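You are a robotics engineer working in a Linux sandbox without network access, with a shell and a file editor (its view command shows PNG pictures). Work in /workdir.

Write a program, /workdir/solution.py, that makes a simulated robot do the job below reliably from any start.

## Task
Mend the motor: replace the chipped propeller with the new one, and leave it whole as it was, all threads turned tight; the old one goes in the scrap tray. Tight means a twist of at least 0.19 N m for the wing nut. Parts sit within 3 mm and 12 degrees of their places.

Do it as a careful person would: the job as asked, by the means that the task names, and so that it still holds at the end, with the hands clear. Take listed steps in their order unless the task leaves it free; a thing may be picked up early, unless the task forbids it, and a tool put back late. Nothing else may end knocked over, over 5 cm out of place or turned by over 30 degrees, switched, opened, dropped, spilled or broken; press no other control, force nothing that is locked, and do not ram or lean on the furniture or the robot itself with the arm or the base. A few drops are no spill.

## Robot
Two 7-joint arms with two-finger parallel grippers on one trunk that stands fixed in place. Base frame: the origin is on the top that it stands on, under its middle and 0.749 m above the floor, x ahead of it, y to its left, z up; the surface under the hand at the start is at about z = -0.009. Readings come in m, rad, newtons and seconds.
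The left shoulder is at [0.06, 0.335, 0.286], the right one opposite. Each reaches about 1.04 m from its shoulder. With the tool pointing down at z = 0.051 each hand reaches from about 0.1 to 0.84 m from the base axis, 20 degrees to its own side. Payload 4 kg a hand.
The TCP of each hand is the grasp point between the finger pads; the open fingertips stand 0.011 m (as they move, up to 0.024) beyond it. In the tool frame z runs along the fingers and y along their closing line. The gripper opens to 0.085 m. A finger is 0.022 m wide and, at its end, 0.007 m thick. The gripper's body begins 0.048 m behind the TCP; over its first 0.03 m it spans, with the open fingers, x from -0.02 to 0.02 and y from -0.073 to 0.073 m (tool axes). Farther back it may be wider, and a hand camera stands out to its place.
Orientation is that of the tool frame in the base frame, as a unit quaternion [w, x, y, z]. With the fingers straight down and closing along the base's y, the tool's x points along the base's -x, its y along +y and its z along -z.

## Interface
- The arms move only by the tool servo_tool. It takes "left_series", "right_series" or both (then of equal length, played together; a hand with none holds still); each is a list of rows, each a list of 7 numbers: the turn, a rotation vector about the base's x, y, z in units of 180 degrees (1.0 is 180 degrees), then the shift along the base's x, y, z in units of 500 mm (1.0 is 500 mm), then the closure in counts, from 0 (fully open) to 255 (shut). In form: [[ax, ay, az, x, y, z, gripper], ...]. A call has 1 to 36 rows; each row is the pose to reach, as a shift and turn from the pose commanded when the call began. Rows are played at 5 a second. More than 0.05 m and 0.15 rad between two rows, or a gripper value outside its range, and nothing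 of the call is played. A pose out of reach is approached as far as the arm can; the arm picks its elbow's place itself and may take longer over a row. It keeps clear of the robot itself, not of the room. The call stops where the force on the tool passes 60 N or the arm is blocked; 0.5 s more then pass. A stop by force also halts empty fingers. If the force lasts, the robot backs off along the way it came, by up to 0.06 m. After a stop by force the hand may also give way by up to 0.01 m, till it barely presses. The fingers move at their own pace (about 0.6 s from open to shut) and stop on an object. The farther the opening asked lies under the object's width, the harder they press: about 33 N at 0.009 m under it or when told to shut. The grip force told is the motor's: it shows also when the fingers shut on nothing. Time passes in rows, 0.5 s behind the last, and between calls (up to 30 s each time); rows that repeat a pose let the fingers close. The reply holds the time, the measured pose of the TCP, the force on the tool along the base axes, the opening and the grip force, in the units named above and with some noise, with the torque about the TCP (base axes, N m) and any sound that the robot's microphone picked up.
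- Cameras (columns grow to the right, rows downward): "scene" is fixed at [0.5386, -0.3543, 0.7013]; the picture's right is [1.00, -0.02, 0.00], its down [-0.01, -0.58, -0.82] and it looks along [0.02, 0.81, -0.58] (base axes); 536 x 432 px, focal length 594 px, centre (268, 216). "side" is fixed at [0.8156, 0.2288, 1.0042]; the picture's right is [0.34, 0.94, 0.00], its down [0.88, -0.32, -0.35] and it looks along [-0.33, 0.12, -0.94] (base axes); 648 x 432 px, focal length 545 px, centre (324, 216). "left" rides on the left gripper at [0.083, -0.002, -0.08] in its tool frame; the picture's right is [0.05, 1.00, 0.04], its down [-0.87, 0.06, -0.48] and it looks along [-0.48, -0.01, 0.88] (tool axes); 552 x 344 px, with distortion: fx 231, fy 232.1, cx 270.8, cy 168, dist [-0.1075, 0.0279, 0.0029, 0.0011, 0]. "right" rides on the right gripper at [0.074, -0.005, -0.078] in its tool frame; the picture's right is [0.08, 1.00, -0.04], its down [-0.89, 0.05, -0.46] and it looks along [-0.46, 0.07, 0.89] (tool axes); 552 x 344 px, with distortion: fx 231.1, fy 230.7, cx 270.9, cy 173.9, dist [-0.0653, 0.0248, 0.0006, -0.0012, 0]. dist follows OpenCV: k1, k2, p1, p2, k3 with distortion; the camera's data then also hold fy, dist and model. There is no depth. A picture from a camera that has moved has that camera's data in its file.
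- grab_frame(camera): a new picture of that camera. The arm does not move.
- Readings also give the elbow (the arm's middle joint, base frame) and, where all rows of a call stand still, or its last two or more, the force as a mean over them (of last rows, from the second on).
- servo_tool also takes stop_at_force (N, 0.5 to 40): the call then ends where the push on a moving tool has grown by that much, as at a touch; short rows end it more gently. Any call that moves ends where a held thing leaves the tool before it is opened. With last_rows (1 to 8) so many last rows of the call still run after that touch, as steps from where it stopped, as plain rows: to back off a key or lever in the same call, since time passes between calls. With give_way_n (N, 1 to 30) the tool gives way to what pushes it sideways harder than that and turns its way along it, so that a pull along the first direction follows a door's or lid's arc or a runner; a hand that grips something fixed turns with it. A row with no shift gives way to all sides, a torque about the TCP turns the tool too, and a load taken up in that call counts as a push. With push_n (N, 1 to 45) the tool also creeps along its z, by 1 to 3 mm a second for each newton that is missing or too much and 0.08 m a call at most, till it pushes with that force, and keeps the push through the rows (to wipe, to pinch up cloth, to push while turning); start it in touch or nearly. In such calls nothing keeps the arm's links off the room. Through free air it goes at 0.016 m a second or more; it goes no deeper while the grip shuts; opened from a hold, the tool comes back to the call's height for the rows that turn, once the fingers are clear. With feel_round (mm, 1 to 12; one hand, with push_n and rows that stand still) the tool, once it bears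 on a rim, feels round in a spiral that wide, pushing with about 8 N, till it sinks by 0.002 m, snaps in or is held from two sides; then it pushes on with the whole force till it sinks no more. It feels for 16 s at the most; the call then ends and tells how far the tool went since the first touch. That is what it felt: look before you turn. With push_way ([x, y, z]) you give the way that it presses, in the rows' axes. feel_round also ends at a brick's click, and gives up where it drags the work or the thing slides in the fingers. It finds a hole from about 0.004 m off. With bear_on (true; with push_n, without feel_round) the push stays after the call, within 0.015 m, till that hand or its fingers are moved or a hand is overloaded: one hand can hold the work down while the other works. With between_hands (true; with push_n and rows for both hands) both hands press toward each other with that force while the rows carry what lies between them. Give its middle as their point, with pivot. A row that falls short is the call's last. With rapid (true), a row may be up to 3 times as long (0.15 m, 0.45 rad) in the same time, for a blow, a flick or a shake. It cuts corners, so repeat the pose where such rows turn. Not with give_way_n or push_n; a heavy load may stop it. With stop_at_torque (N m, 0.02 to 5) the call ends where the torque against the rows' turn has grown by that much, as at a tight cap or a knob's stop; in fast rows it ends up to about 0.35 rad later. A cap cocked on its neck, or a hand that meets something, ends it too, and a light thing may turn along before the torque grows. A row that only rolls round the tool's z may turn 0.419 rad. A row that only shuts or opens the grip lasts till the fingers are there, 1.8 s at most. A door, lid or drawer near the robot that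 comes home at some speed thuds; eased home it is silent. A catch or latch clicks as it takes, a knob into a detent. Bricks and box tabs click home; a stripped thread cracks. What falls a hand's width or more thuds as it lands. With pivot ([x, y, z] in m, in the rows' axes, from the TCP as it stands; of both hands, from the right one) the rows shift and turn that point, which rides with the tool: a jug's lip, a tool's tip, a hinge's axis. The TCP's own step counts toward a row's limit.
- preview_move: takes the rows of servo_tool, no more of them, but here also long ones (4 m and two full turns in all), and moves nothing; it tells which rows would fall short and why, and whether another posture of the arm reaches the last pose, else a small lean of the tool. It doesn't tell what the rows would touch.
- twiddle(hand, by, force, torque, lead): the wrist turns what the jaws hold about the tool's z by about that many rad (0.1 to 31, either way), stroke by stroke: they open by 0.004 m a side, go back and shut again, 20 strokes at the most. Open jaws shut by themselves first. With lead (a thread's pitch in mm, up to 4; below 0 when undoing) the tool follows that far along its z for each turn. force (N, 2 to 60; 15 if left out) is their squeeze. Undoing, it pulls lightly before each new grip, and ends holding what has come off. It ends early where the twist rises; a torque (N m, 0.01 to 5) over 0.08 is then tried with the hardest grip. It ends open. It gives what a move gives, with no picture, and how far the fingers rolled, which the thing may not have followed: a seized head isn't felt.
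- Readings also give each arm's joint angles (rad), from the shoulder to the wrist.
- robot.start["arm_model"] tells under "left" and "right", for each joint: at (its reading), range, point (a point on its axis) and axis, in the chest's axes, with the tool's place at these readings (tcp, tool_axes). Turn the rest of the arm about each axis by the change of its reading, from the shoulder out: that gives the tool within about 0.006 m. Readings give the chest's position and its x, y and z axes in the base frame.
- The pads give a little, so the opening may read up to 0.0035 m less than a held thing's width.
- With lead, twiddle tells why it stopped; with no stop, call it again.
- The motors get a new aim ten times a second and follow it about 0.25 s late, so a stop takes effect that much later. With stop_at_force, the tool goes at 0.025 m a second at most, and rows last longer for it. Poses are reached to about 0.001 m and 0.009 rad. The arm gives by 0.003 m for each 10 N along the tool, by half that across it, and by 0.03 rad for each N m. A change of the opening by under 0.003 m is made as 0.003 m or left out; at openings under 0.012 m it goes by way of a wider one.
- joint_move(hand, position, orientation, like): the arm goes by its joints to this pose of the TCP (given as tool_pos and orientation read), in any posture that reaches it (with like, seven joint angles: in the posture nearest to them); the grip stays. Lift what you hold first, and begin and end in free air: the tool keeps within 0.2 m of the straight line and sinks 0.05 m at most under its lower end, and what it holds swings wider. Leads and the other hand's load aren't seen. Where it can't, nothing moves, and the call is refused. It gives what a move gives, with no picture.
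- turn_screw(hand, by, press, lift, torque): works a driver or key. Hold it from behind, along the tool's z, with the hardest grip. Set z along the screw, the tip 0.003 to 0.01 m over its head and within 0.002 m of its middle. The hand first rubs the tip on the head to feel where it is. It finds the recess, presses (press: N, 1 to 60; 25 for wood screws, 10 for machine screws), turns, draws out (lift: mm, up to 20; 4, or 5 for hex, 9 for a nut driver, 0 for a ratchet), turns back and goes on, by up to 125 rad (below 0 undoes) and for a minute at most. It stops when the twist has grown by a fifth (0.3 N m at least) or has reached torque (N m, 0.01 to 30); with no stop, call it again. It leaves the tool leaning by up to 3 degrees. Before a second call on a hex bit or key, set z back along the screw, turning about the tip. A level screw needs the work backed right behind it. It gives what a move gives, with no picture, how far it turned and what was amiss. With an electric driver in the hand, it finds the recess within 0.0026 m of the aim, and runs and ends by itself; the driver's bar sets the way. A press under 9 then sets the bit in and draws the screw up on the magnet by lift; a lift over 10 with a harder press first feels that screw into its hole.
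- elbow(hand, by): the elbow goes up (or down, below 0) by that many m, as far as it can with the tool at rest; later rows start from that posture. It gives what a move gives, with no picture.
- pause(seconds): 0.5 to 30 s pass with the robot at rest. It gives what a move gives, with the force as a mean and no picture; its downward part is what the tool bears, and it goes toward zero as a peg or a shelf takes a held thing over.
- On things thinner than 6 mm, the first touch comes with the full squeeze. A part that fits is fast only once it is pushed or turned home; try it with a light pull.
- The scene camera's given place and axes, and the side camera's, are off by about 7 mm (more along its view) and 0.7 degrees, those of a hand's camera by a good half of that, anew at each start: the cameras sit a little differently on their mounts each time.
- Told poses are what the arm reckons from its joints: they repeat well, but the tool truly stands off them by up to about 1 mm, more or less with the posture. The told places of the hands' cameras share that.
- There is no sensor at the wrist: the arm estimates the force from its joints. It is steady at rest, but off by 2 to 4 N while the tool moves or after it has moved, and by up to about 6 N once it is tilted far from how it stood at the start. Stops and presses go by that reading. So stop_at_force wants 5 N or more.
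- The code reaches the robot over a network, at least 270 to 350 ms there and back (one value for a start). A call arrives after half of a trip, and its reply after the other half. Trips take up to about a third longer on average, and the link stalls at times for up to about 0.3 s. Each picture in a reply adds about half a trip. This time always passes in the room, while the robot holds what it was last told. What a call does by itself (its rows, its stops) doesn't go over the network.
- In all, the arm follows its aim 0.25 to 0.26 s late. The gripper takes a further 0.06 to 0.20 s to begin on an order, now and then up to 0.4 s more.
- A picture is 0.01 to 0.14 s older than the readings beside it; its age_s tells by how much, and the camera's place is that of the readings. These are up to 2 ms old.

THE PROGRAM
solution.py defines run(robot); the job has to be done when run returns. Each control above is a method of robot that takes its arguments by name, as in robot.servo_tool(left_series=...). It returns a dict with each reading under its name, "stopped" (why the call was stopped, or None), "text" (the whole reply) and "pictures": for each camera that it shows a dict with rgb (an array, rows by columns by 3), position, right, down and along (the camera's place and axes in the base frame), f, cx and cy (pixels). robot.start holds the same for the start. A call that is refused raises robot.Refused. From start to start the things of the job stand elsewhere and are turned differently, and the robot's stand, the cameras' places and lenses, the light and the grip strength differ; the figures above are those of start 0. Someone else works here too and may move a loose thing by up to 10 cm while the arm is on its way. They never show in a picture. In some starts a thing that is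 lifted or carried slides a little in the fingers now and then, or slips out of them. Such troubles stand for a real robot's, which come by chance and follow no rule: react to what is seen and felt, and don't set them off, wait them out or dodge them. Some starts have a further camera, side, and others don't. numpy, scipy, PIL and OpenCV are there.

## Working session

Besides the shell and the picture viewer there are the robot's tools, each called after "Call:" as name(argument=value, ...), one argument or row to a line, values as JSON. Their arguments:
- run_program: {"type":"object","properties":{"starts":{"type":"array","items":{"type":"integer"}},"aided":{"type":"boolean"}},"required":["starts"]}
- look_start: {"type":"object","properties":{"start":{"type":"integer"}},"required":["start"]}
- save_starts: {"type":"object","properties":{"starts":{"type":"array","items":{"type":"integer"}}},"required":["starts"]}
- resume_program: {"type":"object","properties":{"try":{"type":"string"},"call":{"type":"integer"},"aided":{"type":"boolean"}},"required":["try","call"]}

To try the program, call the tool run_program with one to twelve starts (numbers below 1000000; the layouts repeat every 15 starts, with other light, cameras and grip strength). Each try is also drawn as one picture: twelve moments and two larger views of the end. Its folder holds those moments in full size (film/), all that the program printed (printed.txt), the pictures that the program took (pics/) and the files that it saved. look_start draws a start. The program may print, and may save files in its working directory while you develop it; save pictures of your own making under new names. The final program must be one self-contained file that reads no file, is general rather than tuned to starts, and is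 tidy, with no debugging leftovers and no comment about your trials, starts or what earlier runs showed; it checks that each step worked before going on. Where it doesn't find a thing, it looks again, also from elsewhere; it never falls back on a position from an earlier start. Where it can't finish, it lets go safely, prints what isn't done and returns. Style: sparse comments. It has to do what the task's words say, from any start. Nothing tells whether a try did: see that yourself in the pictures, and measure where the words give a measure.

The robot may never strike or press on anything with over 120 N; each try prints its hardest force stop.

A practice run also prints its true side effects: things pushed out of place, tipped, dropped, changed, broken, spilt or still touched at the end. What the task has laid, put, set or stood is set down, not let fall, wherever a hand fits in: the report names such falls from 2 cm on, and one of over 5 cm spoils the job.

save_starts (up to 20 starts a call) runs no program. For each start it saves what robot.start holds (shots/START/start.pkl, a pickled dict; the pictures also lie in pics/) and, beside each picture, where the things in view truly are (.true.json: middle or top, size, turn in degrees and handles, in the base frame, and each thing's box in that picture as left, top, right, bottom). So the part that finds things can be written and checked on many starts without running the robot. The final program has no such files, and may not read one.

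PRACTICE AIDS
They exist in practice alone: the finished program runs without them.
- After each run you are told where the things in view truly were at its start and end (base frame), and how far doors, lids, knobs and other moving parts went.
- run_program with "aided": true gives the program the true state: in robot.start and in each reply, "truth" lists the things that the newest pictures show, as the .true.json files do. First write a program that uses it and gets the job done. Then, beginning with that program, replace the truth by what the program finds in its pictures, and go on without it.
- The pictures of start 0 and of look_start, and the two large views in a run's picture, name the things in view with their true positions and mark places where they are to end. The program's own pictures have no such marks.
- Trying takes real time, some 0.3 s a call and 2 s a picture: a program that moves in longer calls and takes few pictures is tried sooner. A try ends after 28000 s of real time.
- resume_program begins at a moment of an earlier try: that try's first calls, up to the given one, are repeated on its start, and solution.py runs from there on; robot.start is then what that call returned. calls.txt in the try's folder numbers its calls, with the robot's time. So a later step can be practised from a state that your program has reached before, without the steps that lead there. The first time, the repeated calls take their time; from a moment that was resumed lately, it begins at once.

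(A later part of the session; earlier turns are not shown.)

```bash
cd /workdir && cat dev/p1b_find.py dev/p2_arm.py
```

```text
def millimetres(*pieces):
    return [np.vstack(piece) / 1000 for piece in pieces]


WING = bevelled((9.3, 21.8), (-2.9, 2.9), (3.3, 21), 1.25)
BOSS = [ring(10.4, 0), ring(10.8, 0.4), ring(10.8, 14.7), ring(10.4, 15.1)]
BLADE = np.array([(22, -10.1, 9.5), (49.6, -20.9, 10.8), (75.2, -23.4, 13.3), (90.5, -19.4, 14.7),
                  (98.6, -10.6, 17.5), (97.5, -4.6, 17.8), (89.7, 6, 19.5), (76.1, 14.8, 20.9),
                  (59.8, 18, 22.5), (46.3, 18.3, 23.1), (22.2, 10.9, 24.2)])
HUB = [ring(26, 0), ring(26, 25.3), ring(21, 34)]
SLOT = box((-0.025, 0.025), (-0.0025, 0.0025), (0,))[[0, 1, 3, 2]]
OPPOSITE = [-1, -1, 1]
NUT = Shape(millimetres(BOSS, WING, WING * OPPOSITE), [(ring(0.0052, 0.0151), 1), (ring(0.0052, 0), -1)], redness)
PROPELLER = Shape(millimetres(HUB, BLADE, BLADE * OPPOSITE),
                  [(ring(0.0051, 0.034), 1), (ring(0.021, 0.034), 1), (ring(0.0255, 0), -1), (SLOT, -1)])
WASHER = Shape(millimetres([ring(13, 0), ring(14, 1), ring(14, 8), ring(13, 9)]),
               [(ring(0.0052, 0.009), 1), (ring(0.0139, 0.008), 1), (ring(0.0052, 0), -1), (ring(0.0139, 0.001), -1)])
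TRAY = Shape([np.vstack([box((-0.065, 0.065), (-0.125, 0.125), (0.019, 0.022)),
                         box((-0.062, 0.062), (-0.122, 0.122), (0,))])], tint=yellowness)

# Heights over the bench of the propeller's seat, the washer's, the nut's and the shaft's end.
PROPELLER_SEAT, WASHER_SEAT, NUT_SEAT, SHAFT_END = 0.070, 0.104, 0.113, 0.125
PITCH = 0.0015
CELL = 0.005

Pose = namedtuple("Pose", "p R score", defaults=[0.0])
LEVEL = np.array([0.01, 0.01, 1e-5, 1e-5, 1e-5, 0.2])
ON_SHAFT = np.array([0.0003, 0.0003, 0.004, 1e-5, 1e-5, 0.2])
SLID = np.array([0.00015, 0.00015, 0.004, 1e-5, 1e-5, 0.2])
IN_HAND = np.array([0.003, 0.0005, 0.002, 0.01, 0.1, 0.1])
LEANING = np.array([0.01, 0.01, 0.0001, 0.2, 0.2, 0.2])
LOOSE = np.array([0.01, 0.01, 0.005, 0.2, 0.2, 0.2])


def turns_of(count, tips=(0,)):
    """Turns spread over half a circle, each after each tipping about x."""
    return [rz(k * PI / count) @ turn([tip, 0, 0]) for tip in tips for k in range(count)]


def tilt_of(pose):
    return np.arccos(np.clip(pose.R[2, 2], -1, 1))


def is_flat(pose):
    return abs(pose.R[2, 2]) > 0.9999


def yaw_of(pose):
    return bearing(pose.R[:, 0])


def fit(shape, views, guess, slack, reaches=(6, 4, 2.5, 2), frame=np.eye(3)):
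    """Lay a shape's outline on the pictures' edges; slack is the doubt in its shift and turn along frame."""
    def pose(x):
        x = x * slack
        return guess.p + frame @ x[:3], turn(frame @ x[3:]) @ guess.R

    def errors(x):
        p, R = pose(x)
        return np.concatenate([e.errors(p, R, reach / 2) for e in edges] + [x])

    x = np.zeros(6)
    for reach in reaches:
        edges = [Edges(view, shape, *pose(x), reach) for view in views]
        x = least_squares(errors, x, max_nfev=4).x
    showing = max(sum(min(1, 2 * e.seen.mean()) for e in edges), np.ceil(0.6 * len(views)))
    return Pose(*pose(x), sum(e.score(*pose(x)) for e in edges) / showing)


def best_fit(shape, views, guesses, slack, frame=np.eye(3)):
    rough = sorted((fit(shape, views, guess, slack, (6, 3), frame) for guess in guesses), key=lambda f: -f.score)
    fine = [fit(shape, views, guess, slack, (4, 2.5, 2, 2), frame) for guess in rough[:3]]
    return max(fine, key=lambda f: f.score, default=Pose(np.zeros(3), np.eye(3)))


def red_spots(view, z):
    """Red patches of about the nut's size, as (pixel, point on the level z)."""
    red, spots = redness(view.rgb) * view.clear(), []
    for level in (0.45, 0.6, 0.8):
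        mask = cv2.morphologyEx((red > level).astype(np.uint8), cv2.MORPH_CLOSE, np.ones((3, 3), np.uint8))
        _, labels, stats, centres = cv2.connectedComponentsWithStats(mask)
        for k in np.flatnonzero(stats[1:, cv2.CC_STAT_AREA] > 12) + 1:
            p = view.on_level(centres[k], z)
            depth = (p - view.eye) @ view.axes[:, 2]
            area = stats[k, cv2.CC_STAT_AREA] * depth ** 3 / np.linalg.norm(p - view.eye) / np.prod(view.focal)
            if 1.2e-4 < area < 1.5e-3 and all(span(p, other) > 0.025 for _, other in spots):
                if np.percentile(red[labels == k], 75) > level + 0.1:
                    spots.append((centres[k], p))
    return spots


def motor_places(views):
    """Where a red patch stands on something dark, the likeliest first."""
    z = NUT_SEAT + 0.005
    body = np.vstack([ring(0.022, -0.04, 12), ring(0.03, -0.07, 12)])
    spots = []
    for k, view in enumerate(views):
        bright = np.percentile(view.rgb.max(2), 75)
        for _, p in red_spots(view, z):
            colours = view.sample(view.project(p + body))
            dark = np.mean((colours.max(1) < 0.7 * bright) & (redness(colours) < 0.3))
            if dark > 0.4 and np.hypot(*p[:2]) < 1.2:
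                spots.append((k, p, dark))
    places = []
    for _, p, _ in spots:
        near = {k: (q, dark) for k, q, dark in spots if span(p, q) < 0.04}
        places.append((sum(dark ** 2 for _, dark in near.values()), np.mean([q for q, _ in near.values()], 0)))
    places = [p for _, p in sorted(places, key=lambda place: -place[0])]
    return [p for k, p in enumerate(places) if all(span(p, q) > 0.04 for q in places[:k])]


def motor_in(view, near):
    """The poses of the nut and of the propeller under it, if the picture shows them close to a point."""
    for _, p in sorted(red_spots(view, near[2]), key=lambda spot: span(spot[1], near)):
        if span(p, near) < 0.06:
            nut = best_fit(NUT, [view], [Pose(p, R) for R in turns_of(6)], LEVEL)
            under = nut.p - 0.0375 * UP
            propeller = best_fit(PROPELLER, [view], [Pose(under, R) for R in turns_of(20)], ON_SHAFT)
            if nut.score > 0.35 and propeller.score > 0.25:
                return nut, propeller
    return None


def calibrate(views, nut, z_doubt, fix=None):
    """The hand camera's error on its mount and the nut's pose, from pictures of the nut from all round."""
    doubt = np.array([0.02, 0.02, z_doubt, 0.3, 0.004, 0.004, 0.006, 0.007, 0.007, 0.007])
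    first = np.r_[nut.p, yaw_of(nut), np.zeros(6)]

    def apply(x):
        values = first + x * doubt
        for view in views:
            view.correct(values[4:])
        return values[:3], rz(values[3])

    def spot_errors(x):
        p, _ = apply(x)
        return np.concatenate([view.project(p) - pixel for view, pixel in spots] + [x])

    def edge_errors(x):
        p, R = apply(x)
        return np.concatenate([e.errors(p, R, reach / 2) for e in edges] + [x])

    if fix is None:
        spots = [(view, pixel) for view in views for pixel, p in red_spots(view, nut.p[2]) if span(p, nut.p) < 0.04]
        x = least_squares(spot_errors, np.zeros(10), loss="soft_l1", f_scale=2).x
    else:
        x = np.r_[np.zeros(4), fix] / doubt
    for reach in (6, 4, 3, 2, 2):
        p, R = apply(x)
        edges = [Edges(view, NUT, p, R, reach) for view in views]
        x = least_squares(edge_errors, x, max_nfev=8).x
    p, R = apply(x)
    return (x * doubt)[4:], Pose(p, R, np.mean([e.score(p, R) for e in edges]))


def outline_peaks(shape, view, centre, half, cell, turns, count=4):
    """Places on a level where the picture's edges run like the shape's outline in one of the given turns."""
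    image, valid, grid = view.plan(centre, half, cell)
    image = cv2.GaussianBlur(image, (0, 0), 1.2)
    gx, gy = np.gradient(image, axis=(0, 1))
    total = np.sum(gx * gx + gy * gy, 2) + (0.03 * image.mean(2) + 1) ** 2
    field = np.dstack([np.sum(gx * gx - gy * gy, 2), np.sum(2 * gx * gy, 2)]) * (valid / total)[..., None]
    radius = int(np.linalg.norm(shape.points, axis=1).max() / cell) + 3
    field = np.pad(field, ((radius, radius), (radius, radius), (0, 0))).astype(np.float32)
    far = 200 * (view.eye - centre)
    cy, cx = radius + 0.5 + far[:2] / cell
    above = View({"rgb": np.zeros((1, 1, 3)), "position": far, "right": [0, 1, 0], "down": [1, 0, 0],
                  "along": -UP, "f": far[2] / cell, "cx": cx, "cy": cy})
    scores = []
    for R in turns:
        points, normals, _ = shape.outline(above, np.zeros(3), R, 1.0)
        columns, rows = np.round(above.project(points @ R.T)).astype(int).T
        ny, nx = normals.T
        pattern = np.zeros((2 * radius + 1, 2 * radius + 1, 2), np.float32)
        np.add.at(pattern, (rows, columns), np.column_stack([nx * nx - ny * ny, 2 * nx * ny]) / len(points))
        scores.append(cv2.matchTemplate(field, pattern, cv2.TM_CCORR))
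    score, which = np.max(scores, 0), np.argmax(scores, 0)
    peaks = np.argwhere((score == ndimage.maximum_filter(score, radius // 2 | 1)) & (score > 0.12))
    peaks = sorted(map(tuple, peaks), key=lambda peak: -score[peak])[:count]
    return [Pose(grid[peak], turns[which[peak]], score[peak]) for peak in peaks]


def is_grey(shape, view, pose):
    colour = np.median(view.sample(view.project(pose.p + 0.75 * shape.points @ pose.R.T)), 0)
    return np.ptp(colour) < 0.42 * (colour.max() + 12)


def sightings(shape, view, z):
    """Rough poses in which a picture may show a part whose middle is at about the height z."""
    centre, half = at(view.eye, z), 1.15 * (view.eye[2] - z)
    if shape is NUT:
        turns = turns_of(6, [0, PI / 2, -PI / 2, 2.5, -2.5])
        return [Pose(p, R) for _, p in red_spots(view, z) for R in turns]
    if shape is WASHER:
        return [pose for turns, count in (([np.eye(3)], 6), (turns_of(8, [PI / 2]), 6))
                for pose in outline_peaks(shape, view, centre, half, 0.0015, turns, count)
                if is_grey(shape, view, pose)]
    return [pose for peak in outline_peaks(shape, view, centre, half, 0.003, turns_of(24, [0, PI]), 3)
            for face in (0, PI) for pose in outline_peaks(shape, view, peak.p, 0.12, 0.003, turns_of(36, [face]), 1)]


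def footprint(grid, pose, half_x, half_y):
    local = (grid - pose.p) @ rz(yaw_of(pose))
    return (np.abs(local[..., 0]) < half_x) & (np.abs(local[..., 1]) < half_y)


def depth_in(mask):
    """How far each cell of a plan lies inside a mask; below zero outside it."""
    return CELL * (ndimage.distance_transform_edt(mask) - ndimage.distance_transform_edt(~mask))


def bare_bench(image, sample):
    """The cells of a plan that are smooth and coloured like most of the sample's cells."""
    logs = np.log(cv2.GaussianBlur(image, (0, 0), 0.8) + 12)
    slope = np.linalg.norm(np.concatenate(np.gradient(logs, axis=(0, 1)), 2), axis=2)
    usual = np.median(logs[sample], 0)
    light = np.mean(logs - usual, 2)
    hue = np.linalg.norm(logs - usual - light[..., None], axis=2)
    return (hue < 0.08 + 0.35 * np.std(usual)) & (np.abs(light) < 0.5) & (slope < 0.12)


class Arm:
    """One arm, moved in absolute poses."""

    def __init__(self, robot, side):
        self.robot, self.side, self.reply = robot, side, robot.start
        model = robot.start["arm_model"][side]
        joints = np.array(model["point"])
        self.shoulder = at(joints[0], joints[1][2]) + robot.start["chest position"]
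        self.links = upper, fore = np.linalg.norm(joints[[3, 5]] - joints[[1, 3]], axis=1)
        self.hand = np.linalg.norm(model["tcp"] - joints[5])
        self.nearest = np.sqrt(upper ** 2 + fore ** 2 + 2 * upper * fore * np.cos(model["range"][3][1]))
        self.most_bend = model["range"][5][1]
        self.sense = np.sign(model["axis"][0][2])
        self.aim = self.p, self.R
        self.width = self.opening

    def read(self, name):
        return np.array(self.reply[f"{self.side}_{name}"], float)

    @property
    def p(self):
        return self.read("tool_pos")

    @property
    def R(self):
        return Rotation.from_quat(np.roll(self.read("orientation"), -1)).as_matrix()

    @property
    def opening(self):
        return float(self.read("opening"))

    @property
    def tips(self):
        """The height of the fingertips' lowest corner."""
        return self.p[2] + tip_length(self.opening) * self.R[2, 2] - tip_droop(self.R, self.opening)

    def room(self, p, R):
        """How far a pose lies inside the arm's reach, with the elbow up."""
        upper, fore = self.links
        wrist = p - self.hand * R[:, 2] - self.shoulder
        stretch = np.linalg.norm(wrist)
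        sag = np.arccos(np.clip((fore ** 2 + stretch ** 2 - upper ** 2) / (2 * fore * stretch), -1, 1))
        slope = np.arcsin(wrist[2] / stretch) - sag
        bend = np.arccos(np.clip(R[:, 2] @ at(np.cos(slope) * heading(bearing(wrist)), np.sin(slope)), -1, 1))
        return min(stretch - self.nearest, upper + fore - 0.01 - stretch, 0.1 * (self.most_bend - bend))

    def slant(self, p):
        """The least tipping of an upright hand that brings p within reach."""
        axis = np.cross(UP, heading(bearing(p - self.shoulder)))
        tips = [turn(angle * axis) for angle in np.arange(0, 0.12, 0.005)]
        return next((tip for tip in tips if self.room(p, tip @ DOWN) > 0.004), tips[0])

    def mid_yaw(self, p):
        """The yaw at which the last joint is in the middle of its range."""
        return bearing(p - self.shoulder) + PI

    def roll(self, p, yaw):
        return wrap(yaw - self.mid_yaw(p))

    def roll_now(self):
        last_joint = self.read("joint angles")[6] * self.sense
        return last_joint + wrap(self.roll(self.aim[0], split(self.aim[1])[0]) - last_joint)

    def play(self, poses, **options):
        """Play (position, orientation[, opening]) rows; returns why they were stopped."""
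        for first in range(0, len(poses), 36):
            rows, (p0, R0) = [], self.aim
            for p, R, *width in poses[first:first + 36]:
                self.width = width[0] if width else self.width
                closure = np.clip(round(255 * (1 - self.width / 0.085)), 0, 255)
                rows.append([float(v) for v in (*turn_vector(R @ R0.T) / PI, *(p - p0) / 0.5, closure)])
            self.reply = self.robot.servo_tool(**{f"{self.side}_series": rows}, **options)
            stopped = self.reply["stopped"] or "out of reach" * ("out of reach" in self.reply["text"])
            if "row's line" in stopped:
                way = (p - p0) / np.linalg.norm(p - p0)
                self.aim = p0 + way * np.dot(self.p - p0, way), R if np.allclose(R, R0, atol=0.005) else self.R
            elif stopped or "push_n" in options:
                self.aim = self.p, self.R
            else:
                self.aim = p, R
            if stopped:
                return stopped
        return None

    def move(self, p, R=None, width=None, speed=0.2, rest=1, **options):
        """Go straight to a pose, rolling the way that the last joint allows."""
        p0, R0 = self.aim
        R = R0 if R is None else R
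        (yaw0, lean0), (yaw1, lean1) = split(R0), split(R)
        roll = self.roll_now() - wrap(self.mid_yaw(p) - self.mid_yaw(p0))
        yaw = wrap(yaw1 - yaw0)
        if abs(roll + yaw) > PI + 0.2:
            yaw = wrap(roll + yaw) - roll
        angle = abs(yaw) + np.linalg.norm(lean1 - lean0)
        count = int(np.ceil(max(np.linalg.norm(p - p0) / (0.2 * speed), angle / 0.14, 1)))
        parts = list(np.arange(1, count + 1) / count)
        if speed > 0.05:
            parts = [0.3 / count] + parts[:-1] + [1 - 0.3 / count, 1.0]
        self.width = self.width if width is None else width
        return self.play([(p0 + s * (p - p0), turn(lean0 + s * (lean1 - lean0)) @ tool(yaw0 + s * yaw))
                          for s in parts + [1.0] * rest], **options)

    def spin(self, p, R):
        """Roll briskly about the tool's own axis into a pose close by."""
        roll = self.roll_now()
        angle = self.roll(p, split(R)[0]) - roll
        count = int(np.ceil(abs(angle) / 0.38))
        self.play([(p, R @ rz(angle * left)) for left in np.linspace(1, 0, count + 1)] + [(p, R)])

    def settle(self, p, R, within=0.0005):
        """Go to a pose close by, and take up what the commanded pose has drifted."""
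        for _ in range(3):
            if np.linalg.norm(p - self.p) < within and np.linalg.norm(turn_vector(R @ self.R.T)) < 0.04:
                break
            self.aim = 0.2 * self.aim[0] + 0.8 * self.p, self.aim[1]
            self.move(p, R, speed=0.025)

    def hang_over(self, place):
        """Go high over a place by the joints, so that the elbow ends straight up."""
        p, roll = at(place, 0.42), np.clip(self.roll_now(), -2.1, 2.1)
        R = tool(self.mid_yaw(p) + roll)
        like = np.array([self.sense * bearing(p - self.shoulder), 0.2, 0, 1.4, 0, 1.5, self.sense * roll])
        self.move(at(self.p, max(self.p[2], p[2])))
        with suppress(self.robot.Refused):
            self.reply = self.robot.joint_move(hand=self.side, position=p.tolist(), like=like.tolist(),
                                               orientation=np.roll(Rotation.from_matrix(R).as_quat(), 1).tolist())
            self.aim = (self.p, self.R) if self.reply["stopped"] else (p, R)
            show(self, 'JOINTS %s' % self.read('joint angles'))  #D
        self.move(p, R)

    def step_aside(self):
        self.hang_over(self.shoulder + [0.3, 0, 0])

    def unwind(self):
        """Bring the joints back to their usual posture if the hand leans far, or wrist or elbow have strayed."""
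        outward = heading(bearing(self.p - self.shoulder))
        aside = np.cross(outward, self.read("elbow") - self.shoulder)[2]
        if self.R[2, 2] > -0.85 or self.read("joint angles")[5] < 0 or abs(aside) > 0.22:
            self.hang_over(self.shoulder + 0.4 * outward)

    def jaws(self, width):
        self.play([(*self.aim, width)])
```

```bash
cd /workdir && sed -n 1,430p dev/p3_job.py
```

```text
class Part:
    """A loose part: its width in the fingers, its middle's depth beyond the TCP, the hand's yaws on it."""

    def __init__(self, name, shape, width, depth, sides, seat):
        self.name, self.shape, self.width, self.depth, self.sides = name, shape, width, depth, np.radians(sides)
        self.half, self.radius = shape.height / 2, np.hypot(*shape.points.T[:2]).max()
        self.seat = seat + self.half
        self.pose = None

    @property
    def on_side(self):
        return self.shape is not PROPELLER and 0.6 < tilt_of(self.pose) < 2.9

    @property
    def levelled(self):
        """Its pose as the fingers will make it: they roll a part on its side until it is level."""
        p, R, _ = self.pose
        return Pose(p, R @ rz(bearing(R[2]) - PI / 2) if self.on_side else R)

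    def stand(self, R):
        """How high its middle is over what it rests on."""
        return -np.min(self.shape.points @ R[2])

    def settled(self, pose):
        """The pose that it rocks into when it is let go leaning on an edge."""
        p, R, _ = pose
        flat = Pose(at(p - 1.2 * self.half * R[:, 2], p[2] - self.stand(R) + self.half), swing(R[:, 2], UP) @ R)
        return flat if tilt_of(pose) < 0.6 else pose

    def across(self, R):
        """Its width between the fingers when it is turned by R in the tool frame."""
        x, y, _ = R @ self.shape.points.T
        return np.ptp(y[np.abs(x) < 0.015])

    def fits_in(self, grip):
        """Whether it can be put on the shaft in a grip; a propeller may need turning over first."""
        askew = np.arccos(np.clip(abs(grip.R[2, 2]) if self.shape is PROPELLER else -grip.R[2, 2], -1, 1))
        firm = grip.p[2] < self.depth + 0.004 and self.across(grip.R) > self.width - 0.005
        return firm and askew < (0.04 if self.shape is NUT else 0.5)


CARRY = 0.182
ALL_ROUND = np.arange(12) * PI / 6
EITHER_WAY = [rz(yaw) @ face for yaw in (0, PI) for face in turns_of(1, [0, PI])]
SIDES_ON_SIDE = [turn(way * PI / 2 * np.eye(3)[axis]) for way in (-1, 1) for axis in (0, 2)]
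BY_BLADE = turn([PI / 2 + 0.27, 0, 0]) @ turn([0, -PI / 2, 0])
# The room that knuckles, wrist and camera sweep on the way in, in the tool frame, and points round it all.
HAND = np.array([box((-0.02, 0.02), (-0.07, 0.07), (-0.2, -0.045)),
                 box((-0.042, 0.042), (-0.047, 0.047), (-0.33, -0.08)),
                 box((0.055, 0.105), (-0.024, 0.024), (-0.2, -0.068))])
SWEPT = box((-0.045, 0.105), (-0.05, 0.05), (-0.06, -0.13, -0.2, -0.27, -0.35))
# Points on the motor, with the blades along x: its leg, clamp, board, fin, body, blades and shaft.
LEG = box((-0.011, 0.011), (0.06, 0.075), (0.048,))
MOTOR = np.vstack([LEG, box(np.linspace(-0.04, 0.04, 7), (0.087, 0.113), (0.035, 0.065)),
                   box((-0.062, 0.062), np.linspace(-0.061, 0.125, 20), (0.009,)),
                   box(np.linspace(-0.052, 0.052, 11), (-0.061, 0.125), (0.009,)),
                   box((0,), np.linspace(-0.085, -0.045, 5), (0.025, 0.04, 0.057)),
                   ring(0.036, 0.03, 20), ring(0.036, 0.06, 20),
                   box(np.linspace(-0.095, 0.095, 14), (-0.02, 0.02), (0.09,)), [SHAFT_END * UP]])
TRAY_RIM = np.vstack([box((-0.063, 0.063), np.linspace(-0.123, 0.123, 26), (0.019,)),
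                      box(np.linspace(-0.053, 0.053, 11), (-0.123, 0.123), (0.019,))])


def hand_pose(pose, grip):
    """The TCP's pose for a part's pose; grip is the part's pose in the tool frame."""
    R = pose.R @ grip.R.T
    return pose.p - R @ grip.p, R


def gap(boxes, points):
    """The least distance from some points to some boxes."""
    return np.maximum(boxes[:, :1] - points, points - boxes[:, -1:]).max(2).min()


def finger_gap(width, points):
    """The least distance from some points in the tool frame to the fingers at an opening."""
    half, tip = width / 2, tip_length(width)
    return gap(np.array([[(-0.011, half, -0.045), (0.011, half + 0.007, tip)],
                         [(-0.015, half + 0.004, -0.045), (0.015, half + 0.026, tip - 0.022)]]),
               np.column_stack([np.abs(points[:, :2]), points[:, 2]]))


def grip_on(pose, p, R):
    return Pose((pose.p - p) @ R, R.T @ pose.R)


class Job:
    def __init__(self, robot):
        self.robot = robot
        self.arms = [Arm(robot, side) for side in ("left", "right")]
        self.arm, self.helper = self.arms
        self.fix = np.zeros(6)
        self.nut = Part("wing nut", NUT, 0.044, 0.017, [0, 90, 180, 270], NUT_SEAT)
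        self.washer = Part("washer", WASHER, 0.028, 0.0215, np.arange(0, 360, 30), WASHER_SEAT)
        self.old = Part("chipped propeller", PROPELLER, 0.052, 0.011, [-15, 15, 165, 195], PROPELLER_SEAT)
        self.new = Part("new propeller", PROPELLER, 0.052, 0.011, [-15, 15, 165, 195], PROPELLER_SEAT)
        self.held = self.grip = self.girth = self.tray = None
        self.grid, self.clutter = np.zeros((1, 1, 3)), np.zeros((1, 1))

    # Seeing

    def look(self):
        arm = self.arm
        reply = self.robot.grab_frame(camera=arm.side)
        shot(self, reply)  #D
        return View(reply["pictures"][arm.side], self.fix, finger_boxes(arm.p, arm.R, arm.opening))

    def look_past(self):
        """A picture in which whatever the hand holds is masked."""
        view = self.look()
        if self.held:
            held, shape = self.held_pose(), self.held.shape
            view.fingers += [held.p + 1.1 * shape.points[piece] @ held.R.T for piece in shape.pieces]
        return view

    def look_from(self, p, roll):
        self.arm.move(p, tool(self.arm.mid_yaw(p) + roll), rest=2)
        self.check_hold()
        return self.look_past()

    def choose_arm(self, p):
        """Work with the arm that is nearer to p, and take the other out of its way."""
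        self.arm, self.helper = sorted(self.arms, key=lambda arm: span(arm.shoulder, p))
        self.helper.step_aside()
        self.arm.hang_over(p)

    def likely_places(self):
        hands = {arm.side: finger_boxes(arm.p, arm.R, arm.opening) for arm in self.arms}
        yield from motor_places([View(picture, fingers=hands.get(camera, ()))
                                 for camera, picture in self.robot.start["pictures"].items()])[:3]
        for angle in (0.6, 1.1, 0.1, -0.6, -1.1):
            p = at(0.58 * heading(angle), 0.4)
            self.choose_arm(p)
            yield from motor_places([self.look_from(p, roll) for roll in (-PI / 2, PI / 2)])[:2]

    def find_motor(self):
        """Pictures of the motor from all round, with the rough poses of its nut and propeller."""
        for near in self.likely_places():
            if min(span(arm.shoulder, near) for arm in self.arms) > 0.68:
                continue
            self.choose_arm(near)
            way = 1 if self.arm.roll_now() > 0 else -1
            views = [self.look_from(at(near, 0.315), way * roll) for roll in (2.1, 0, -2.1)]
            found = next(filter(None, (motor_in(view, near) for view in views)), None)
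            if found:
                p = found[0].p
                outward = heading(bearing(p - self.arm.shoulder))
                for roll, aside in ((-PI / 2, 0.05), (-PI / 2, 0), (0, 0), (PI / 2, 0), (PI / 2, 0.05)):
                    views.append(self.look_from(p + aside * outward + (0.052 + 0.6 * aside) * UP, way * roll))
                return (views, *found)
        raise Failed("the motor is nowhere in sight")

    def survey(self):
        views, nut, old = self.find_motor()
        arm = self.arm
        fix, nut = calibrate(views, nut, 0.01)
        saw('cal0', 'wing nut', nut)  #D

        # The fingertips on the wings give the height, which the pictures leave open.
        arm.move(nut.p + 0.05 * UP, tool(self.wing_yaw(nut, PI / 4)), width=0.028)
        arm.move(nut.p + 0.016 * UP, speed=0.008, rest=0, stop_at_force=6)
        show(arm, 'touch %s' % arm.read('joint angles'))  #D
        rise = arm.p[2] - tip_length(arm.opening) - self.nut.half - nut.p[2]
        if not arm.reply["stopped"] or rise > 0.02:
            raise Failed("the wing nut is not where it was seen")
        arm.move(arm.p + 0.02 * UP)
        self.fix, nut = calibrate(views, Pose(nut.p + rise * UP, nut.R), 1e-4,
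                                  fix + np.r_[views[0].axes[2] * rise, 0, 0, 0])
        self.nut.pose = nut
        self.old.pose = old = fit(PROPELLER, views, Pose(nut.p - 0.0375 * UP, old.R), ON_SHAFT)
        self.bench = old.p[2] - self.old.seat
        self.shaft = at(nut.p, self.bench)
        self.motor = Pose(self.shaft, min((old.R, old.R @ rz(PI)), key=lambda R: sum(
            view.sample(view.project(self.shaft + LEG @ R.T)).sum() for view in views[:3])))
        log('motor yaw', np.degrees(yaw_of(self.motor)).round())  #D
        self.washer.pose = self.shaft_goals(self.washer)[0]
        self.slant = arm.slant(self.shaft + (self.nut.seat + self.nut.depth) * UP)
        saw('cal', 'wing nut', nut); saw('cal', 'chipped propeller', old); log('bench', self.bench, 'fix', self.fix.round(4), 'slant', np.degrees(turn_vector(self.slant)).round(1))  #D

        self.tray = self.tray_in(views[:3]) or self.search(self.tray_in, self.shaft, "scrap tray")
        self.new.pose = self.part_in(self.new, views[:3])
        if not self.new.pose:
            self.find(self.new)
        saw('cal', 'scrap tray', self.tray); saw('cal', 'new propeller', self.new.pose)  #D
        self.map_bench(views[:3])

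    def tray_in(self, views):
        """The scrap tray, if the pictures show it; once known, it is sought only near where it was."""
        z, known = self.bench + 0.02, self.tray
        turns = [known.R @ rz(angle) for angle in np.linspace(-0.7, 0.7, 21)] if known else turns_of(45)
        peaks = [peak for view in views for peak in outline_peaks(TRAY, view, at(view.eye, z), 0.42, 0.004, turns, 2)]
        guesses = [Pose(at(peak.p, z - 0.009), peak.R) for peak in peaks]
        if known:
            guesses = [known] + [guess for guess in guesses if span(guess.p, known.p) < 0.12]
        tray = best_fit(TRAY, views, guesses, LEVEL)
        saw('tray_in', 'scrap tray', tray)  #D
        return tray if tray.score > (0.2 if known else 0.38) else None

    def part_in(self, part, views):
        """The pose of a part, lying about in any way or back on the shaft, if the pictures show it."""
        z = self.bench + part.half + 0.003
        other = {self.old: self.new, self.new: self.old}.get(part)
        guesses = [Pose(view.on_level(view.project(guess.p), z + up), guess.R)
                   for view in views for guess in sightings(part.shape, view, z) for up in (0, 0.014)]
        guesses = [guess for guess in guesses if not other or span(guess.p, other.pose.p) > 0.04]
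        poses = [self.at_rest(part, best_fit(part.shape, views, group, LOOSE))
                 for group in ([g for g in guesses if is_flat(g)], [g for g in guesses if not is_flat(g)])]
        if part.pose and span(part.pose.p, self.shaft) < 0.02:
            poses.append(self.on_shaft(part, views, turns_of(20), part.seat + np.array([0, 0.008])))
        for pose in poses: saw('part_in', part.name, pose)  #D
        return max((pose for pose in poses if pose.score > self.proof_needed(part, pose)),
                   key=lambda pose: pose.score - self.proof_needed(part, pose), default=None)

    def proof_needed(self, part, pose):
        """The score that a sighting must have; much else looks like a washer, above all like one on its rim."""
        proof, clutter = 0.45 if part.shape is PROPELLER else 0.55, self.clutter[self.cells(pose.p)]
        if part is self.washer and not is_flat(pose):
            proof = 0.63 + 20 * abs(self.aloft(part, pose)) + clutter
        return proof + 0.1 * (clutter > 0.03)

    def ground(self, p):
        """The height of what is under a place: the bench, the tray's floor or the motor's board."""
        on_board = footprint(p - 0.032 * self.motor.R[:, 1], self.motor, 0.062, 0.093)
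        return self.bench + 0.0035 * footprint(p, self.tray, 0.06, 0.12) + 0.012 * on_board

    def aloft(self, part, pose):
        return pose.p[2] - part.stand(pose.R) - self.ground(pose.p)

    def at_rest(self, part, pose):
        """Take a pose that is all but flat as flat, and one that is all but on the ground as on it."""
        p, R, score = pose
        if part.radius * np.hypot(*R[:2, 2]) < 0.0035:
            pose = Pose(p, swing(R[:, 2], np.sign(R[2, 2]) * UP) @ R, score)
        aloft = self.aloft(part, pose)
        resting = aloft < 0.005 if is_flat(pose) else abs(aloft) < 0.004 and part.shape is not PROPELLER
        return Pose(p - resting * aloft * UP, pose.R, score)

    def search(self, finder, near, name):
        """Look all round from over a place and from beside it, until the finder has something."""
        arm = self.arm
        for p in at(near, self.bench) + np.vstack([0.22 * UP, 0.33 * UP, ring(0.2, 0.33, 4)]):
            if arm.room(p, DOWN) > 0.01 and not self.overhang(p + ring(0.06, 0, 8)):
                arm.move(at(arm.p, max(arm.p[2], p[2])))
                way = 1 if arm.roll_now() > 0 else -1
                found = finder([self.look_from(p, way * roll) for roll in (2.1, 0, -2.1)])
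                if found:
                    arm.move(at(found.p, p[2]))
                    return found
        raise Failed(f"the {name} is nowhere in sight")

    def find(self, part):
        self.rise()
        self.arm.jaws(0.085)
        near = part.pose.p if part.pose else self.shaft
        part.pose = self.search(lambda views: self.part_in(part, views), near, part.name)

    def map_bench(self, views):
        """Note for each cell round the motor how far it lies inside the bare bench, and among unknown things."""
        plans = [view.plan(self.shaft, 0.45, CELL) for view in views]
        self.grid = grid = plans[0][2]
        sample = footprint(grid, self.new.pose, 0.12, 0.08)
        bare, blocked = np.zeros_like(sample), np.zeros_like(sample)
        for image, valid, _ in sorted(plans, key=lambda plan: -np.sum(plan[1] & sample)):
            if np.sum(valid & sample) > 50:
                cells = bare_bench(image, valid & sample)
                bare, blocked = bare | valid & cells, blocked | valid & ~cells
                sample = bare & ~blocked
        free = ndimage.binary_opening(bare & ~blocked & ~footprint(grid, self.tray, 0.07, 0.13), iterations=2)
        labels, _ = ndimage.label(free)
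        away = np.linalg.norm(grid - self.shaft, axis=2)
        free &= np.isin(labels, labels[(away < 0.11) | footprint(grid, self.new.pose, 0.08, 0.06)])
        known = (away < 0.15) | footprint(grid, self.tray, 0.1, 0.16) | footprint(grid, self.new.pose, 0.13, 0.06)
        self.free, self.clutter = depth_in(free), depth_in(~(free | known))

    def cells(self, points):
        cells = np.round((points - self.grid[0, 0])[..., :2] / CELL).astype(int)
        return tuple(np.clip(cells, 0, len(self.grid) - 1).T)

    def overhang(self, points):
        """How far some points reach in among the unknown things, which may be tall."""
        heights = points[:, 2] - self.bench
        depths = self.clutter[self.cells(points)] + 0.015 - 0.35 * heights
        return np.max(depths[heights < 0.28], initial=0)

    def on_shaft(self, part, views, turns, heights):
        """The pose of a part that sits on the shaft at about one of some heights."""
        return best_fit(part.shape, views, [Pose(self.shaft + z * UP, R) for z in heights for R in turns], ON_SHAFT)

    # Gripping and carrying

    @property
    def obstacles(self):
        return np.vstack([self.shaft + MOTOR @ self.motor.R.T, at(self.tray.p, self.bench) + TRAY_RIM @ self.tray.R.T])

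    def strain(self, p, R):
        """How awkward a pose of the hand is: for the joints, and for keeping off the things about."""
        roll = abs(self.arm.roll(p, bearing(R[:, 1]) - PI / 2))
        lean = np.arccos(np.clip(-R[2, 2], -1, 1))
        clearance = min(gap(HAND, (self.obstacles - p) @ R), p[2] + np.min(HAND @ R[2]) - self.bench)
        overhang = self.overhang(p + SWEPT @ R.T)
        return (200 * max(0, 0.008 - self.arm.room(p, R)) + 0.05 * roll + 10 * max(0, roll - 2.5)
                + 0.5 * lean * (1 + lean) + 100 * max(0, 0.015 - clearance) + 5 * (clearance < 0)
                + 30 * (overhang + min(overhang, 0.04)))

    def hindrance(self, p, R, width):
        """How hard it is to bring the fingers, at an opening, into a pose."""
        return (600 * max(0, 0.004 - finger_gap(width, (self.obstacles - p) @ R))
                + 200 * max(0, 0.008 - self.arm.room(at(p - 0.11 * R[:, 2], self.bench + CARRY), R)))

    def easiest(self, goals, grip):
        """The cost of the goal that is easiest to reach and most upright, and that goal."""
        return min(((self.strain(*hand_pose(goal, grip)) + 1.3 * tilt_of(goal) ** 2, goal) for goal in goals),
                   key=lambda option: option[0], default=(0, None))

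    def grip_option(self, part, R, blocked):
        """The cost and the grip for a hand turned by R; blocked tells on which lines the tips met things, how high."""
        pose = part.levelled
        top = pose.p[2] + (0 if part.on_side else part.stand(-pose.R) - 0.0045)
        heights = [z for line, z in blocked if abs(R[:, 1] @ line) > 0.8]
        floor = max([self.bench, pose.p[2] - part.stand(pose.R)] + [z for z in heights if z < top])
        width = part.across(R.T @ pose.R)
        # Leaning fingers reach down to a flat washer with their lower corners only.
        aside = -0.008 * np.clip(2 * R[2, 0], -1, 1) if part is self.washer and not part.on_side else 0
        spare = pose.p[2] - aside * R[2, 0] - floor - 0.001 - tip_droop(R, width)
        depth = max(0 if part.on_side else part.depth, tip_length(width) + spare / R[2, 2])
        grip = Pose(np.array([aside, 0, depth]), R.T @ pose.R)
        p, _ = hand_pose(pose, grip)
        hindered = sum(2 if z > floor else 0.5 for z in heights) + self.hindrance(p, R, width + 0.012)
        unfit = 0.7 * (width < part.width - 0.005) + (not part.fits_in(grip))
        return self.strain(p, R) + 30 * grip.p[2] + hindered + unfit, grip

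    def choose_grip(self, part, goals, blocked=()):
        """The way to hold a part that suits both where it is and where it goes."""
        pose, sides = part.levelled, SIDES_ON_SIDE if part.on_side else map(rz, part.sides)
        leans = [lean for lean in np.radians(np.arange(-180, 180, 3))
                 if part.shape is not PROPELLER or abs(np.sin(lean)) < 0.46]
        turns = [pose.R @ side @ tool(0, lean) for side in sides for lean in leans]
        options = [self.grip_option(part, R, blocked) for R in turns if R[2, 2] < -0.45]
        _, grip = min(options, key=lambda option: option[0] + self.easiest(goals, option[1])[0], default=(0, None))
        if not grip or self.arm.room(*hand_pose(pose, grip)) < 0:
            raise Failed(f"the {part.name} lies out of reach")
        return grip

    def check_hold(self):
        arm = self.arm
        if self.held and (arm.opening < self.girth - 0.008 or "left the tool" in (arm.reply["stopped"] or "")):
            show(self.arm, 'DROPPED')  #D
            self.held.pose = self.held_pose()
            self.let_go()
            raise Lost

    def held_pose(self):
        return Pose(self.arm.p + self.arm.R @ self.grip.p, self.arm.R @ self.grip.R)

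    def go(self, p, R=None, **options):
        stopped = self.arm.move(p, R, **options)
        show(self.arm, 'go')  #D
        self.check_hold()
        if self.arm.reply["stopped"] and "stop_at_force" not in options:
            raise Failed(f"the arm was stopped: {stopped}")
        return stopped

    def lower(self, p, R, force=7):
        """Go slowly down toward a pose; True if something was met on the way."""
        return bool(self.go(p, R, speed=0.012, rest=0, stop_at_force=force))

    def rise(self):
        p, top = self.arm.aim[0], self.bench + CARRY
        if p[2] < top - 0.005:
            self.go(at(p, top), speed=0.05 if span(p, self.shaft) < 0.02 else 0.12, rest=0)

    def go_over(self, p, R, width=None):
        """Go at carrying height; where the straight way passes too near the shoulder, by a wider one."""
        arm = self.arm
        self.rise()
        if not self.held:
            arm.unwind()
        for _ in range(3):
            self.go(at(p, self.bench + CARRY), R, width=width, speed=0.15)
            if span(arm.p, p) < 0.01:
                return
            self.go(arm.p + 0.08 * heading(bearing(arm.p - arm.shoulder)), tool(split(arm.R)[0]))
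        raise Failed("the arm cannot reach")

    def close_on(self, part, grip):
        """Shut the fingers; they open again unless they stop at the part's width."""
        self.held, self.grip, self.girth = part, grip, part.across(grip.R)
        self.arm.jaws(0)
        show(self.arm, 'closed')  #D
        if abs(self.arm.opening - self.girth) > 0.0035:
            self.let_go()
        return bool(self.held)

    def let_go(self):
        self.held = None
        self.arm.jaws(self.girth + 0.016)

    def regard(self):
        """See how the held part lies in the fingers now; most likely it has only slid down or turned."""
        self.check_hold()
        arm, shape, held, views = self.arm, self.held.shape, self.held_pose(), [self.look()]
        slid = best_fit(shape, views, [Pose(held.p - drop * UP, held.R @ rz(yaw))
                                       for drop in (0, 0.004) for yaw in (0, -0.13, 0.13)], SLID)
        tipped = best_fit(shape, views, [Pose(slid.p + x * arm.R[:, 0], turn(tip * arm.R[:, 1]) @ slid.R)
                                         for x in (-0.004, 0, 0.004) for tip in (-0.25, 0, 0.25)], IN_HAND, arm.R)
        seen = tipped if tipped.score > slid.score + 0.1 else slid
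        saw('regard', self.held.name, seen); log('   shift', ((seen.p - held.p) @ arm.R * 1e3).round(1), 'turn', np.degrees(turn_vector(seen.R @ held.R.T) @ arm.R).round(1), 'TIPPED' if seen is tipped else '')  #D
        if seen.score > 0.4:
            self.grip = grip_on(seen, arm.p, arm.R)

    def is_mounted(self, part):
        return span(part.pose.p, self.shaft) < 0.004

    def still_there(self, part):
        """Look at a part again; False if it is not where it should be."""
        flat = is_flat(part.pose) and self.aloft(part, part.pose) < 0.001
        slack = ON_SHAFT if self.is_mounted(part) else LEVEL if flat else LEANING
        pose = self.at_rest(part, fit(part.shape, [self.look()], part.pose, slack))
        saw('again', part.name, pose)  #D
        if pose.score < max(0.28, 0.58 * (part.pose.score or 0.6)):
            return False
        part.pose = pose
        return True

    def follow(self, part, grip, R):
        """The hand's pose on a part after another look at it."""
        was = part.pose
        if not self.still_there(part):
            raise Lost
        if part is not self.washer:
```

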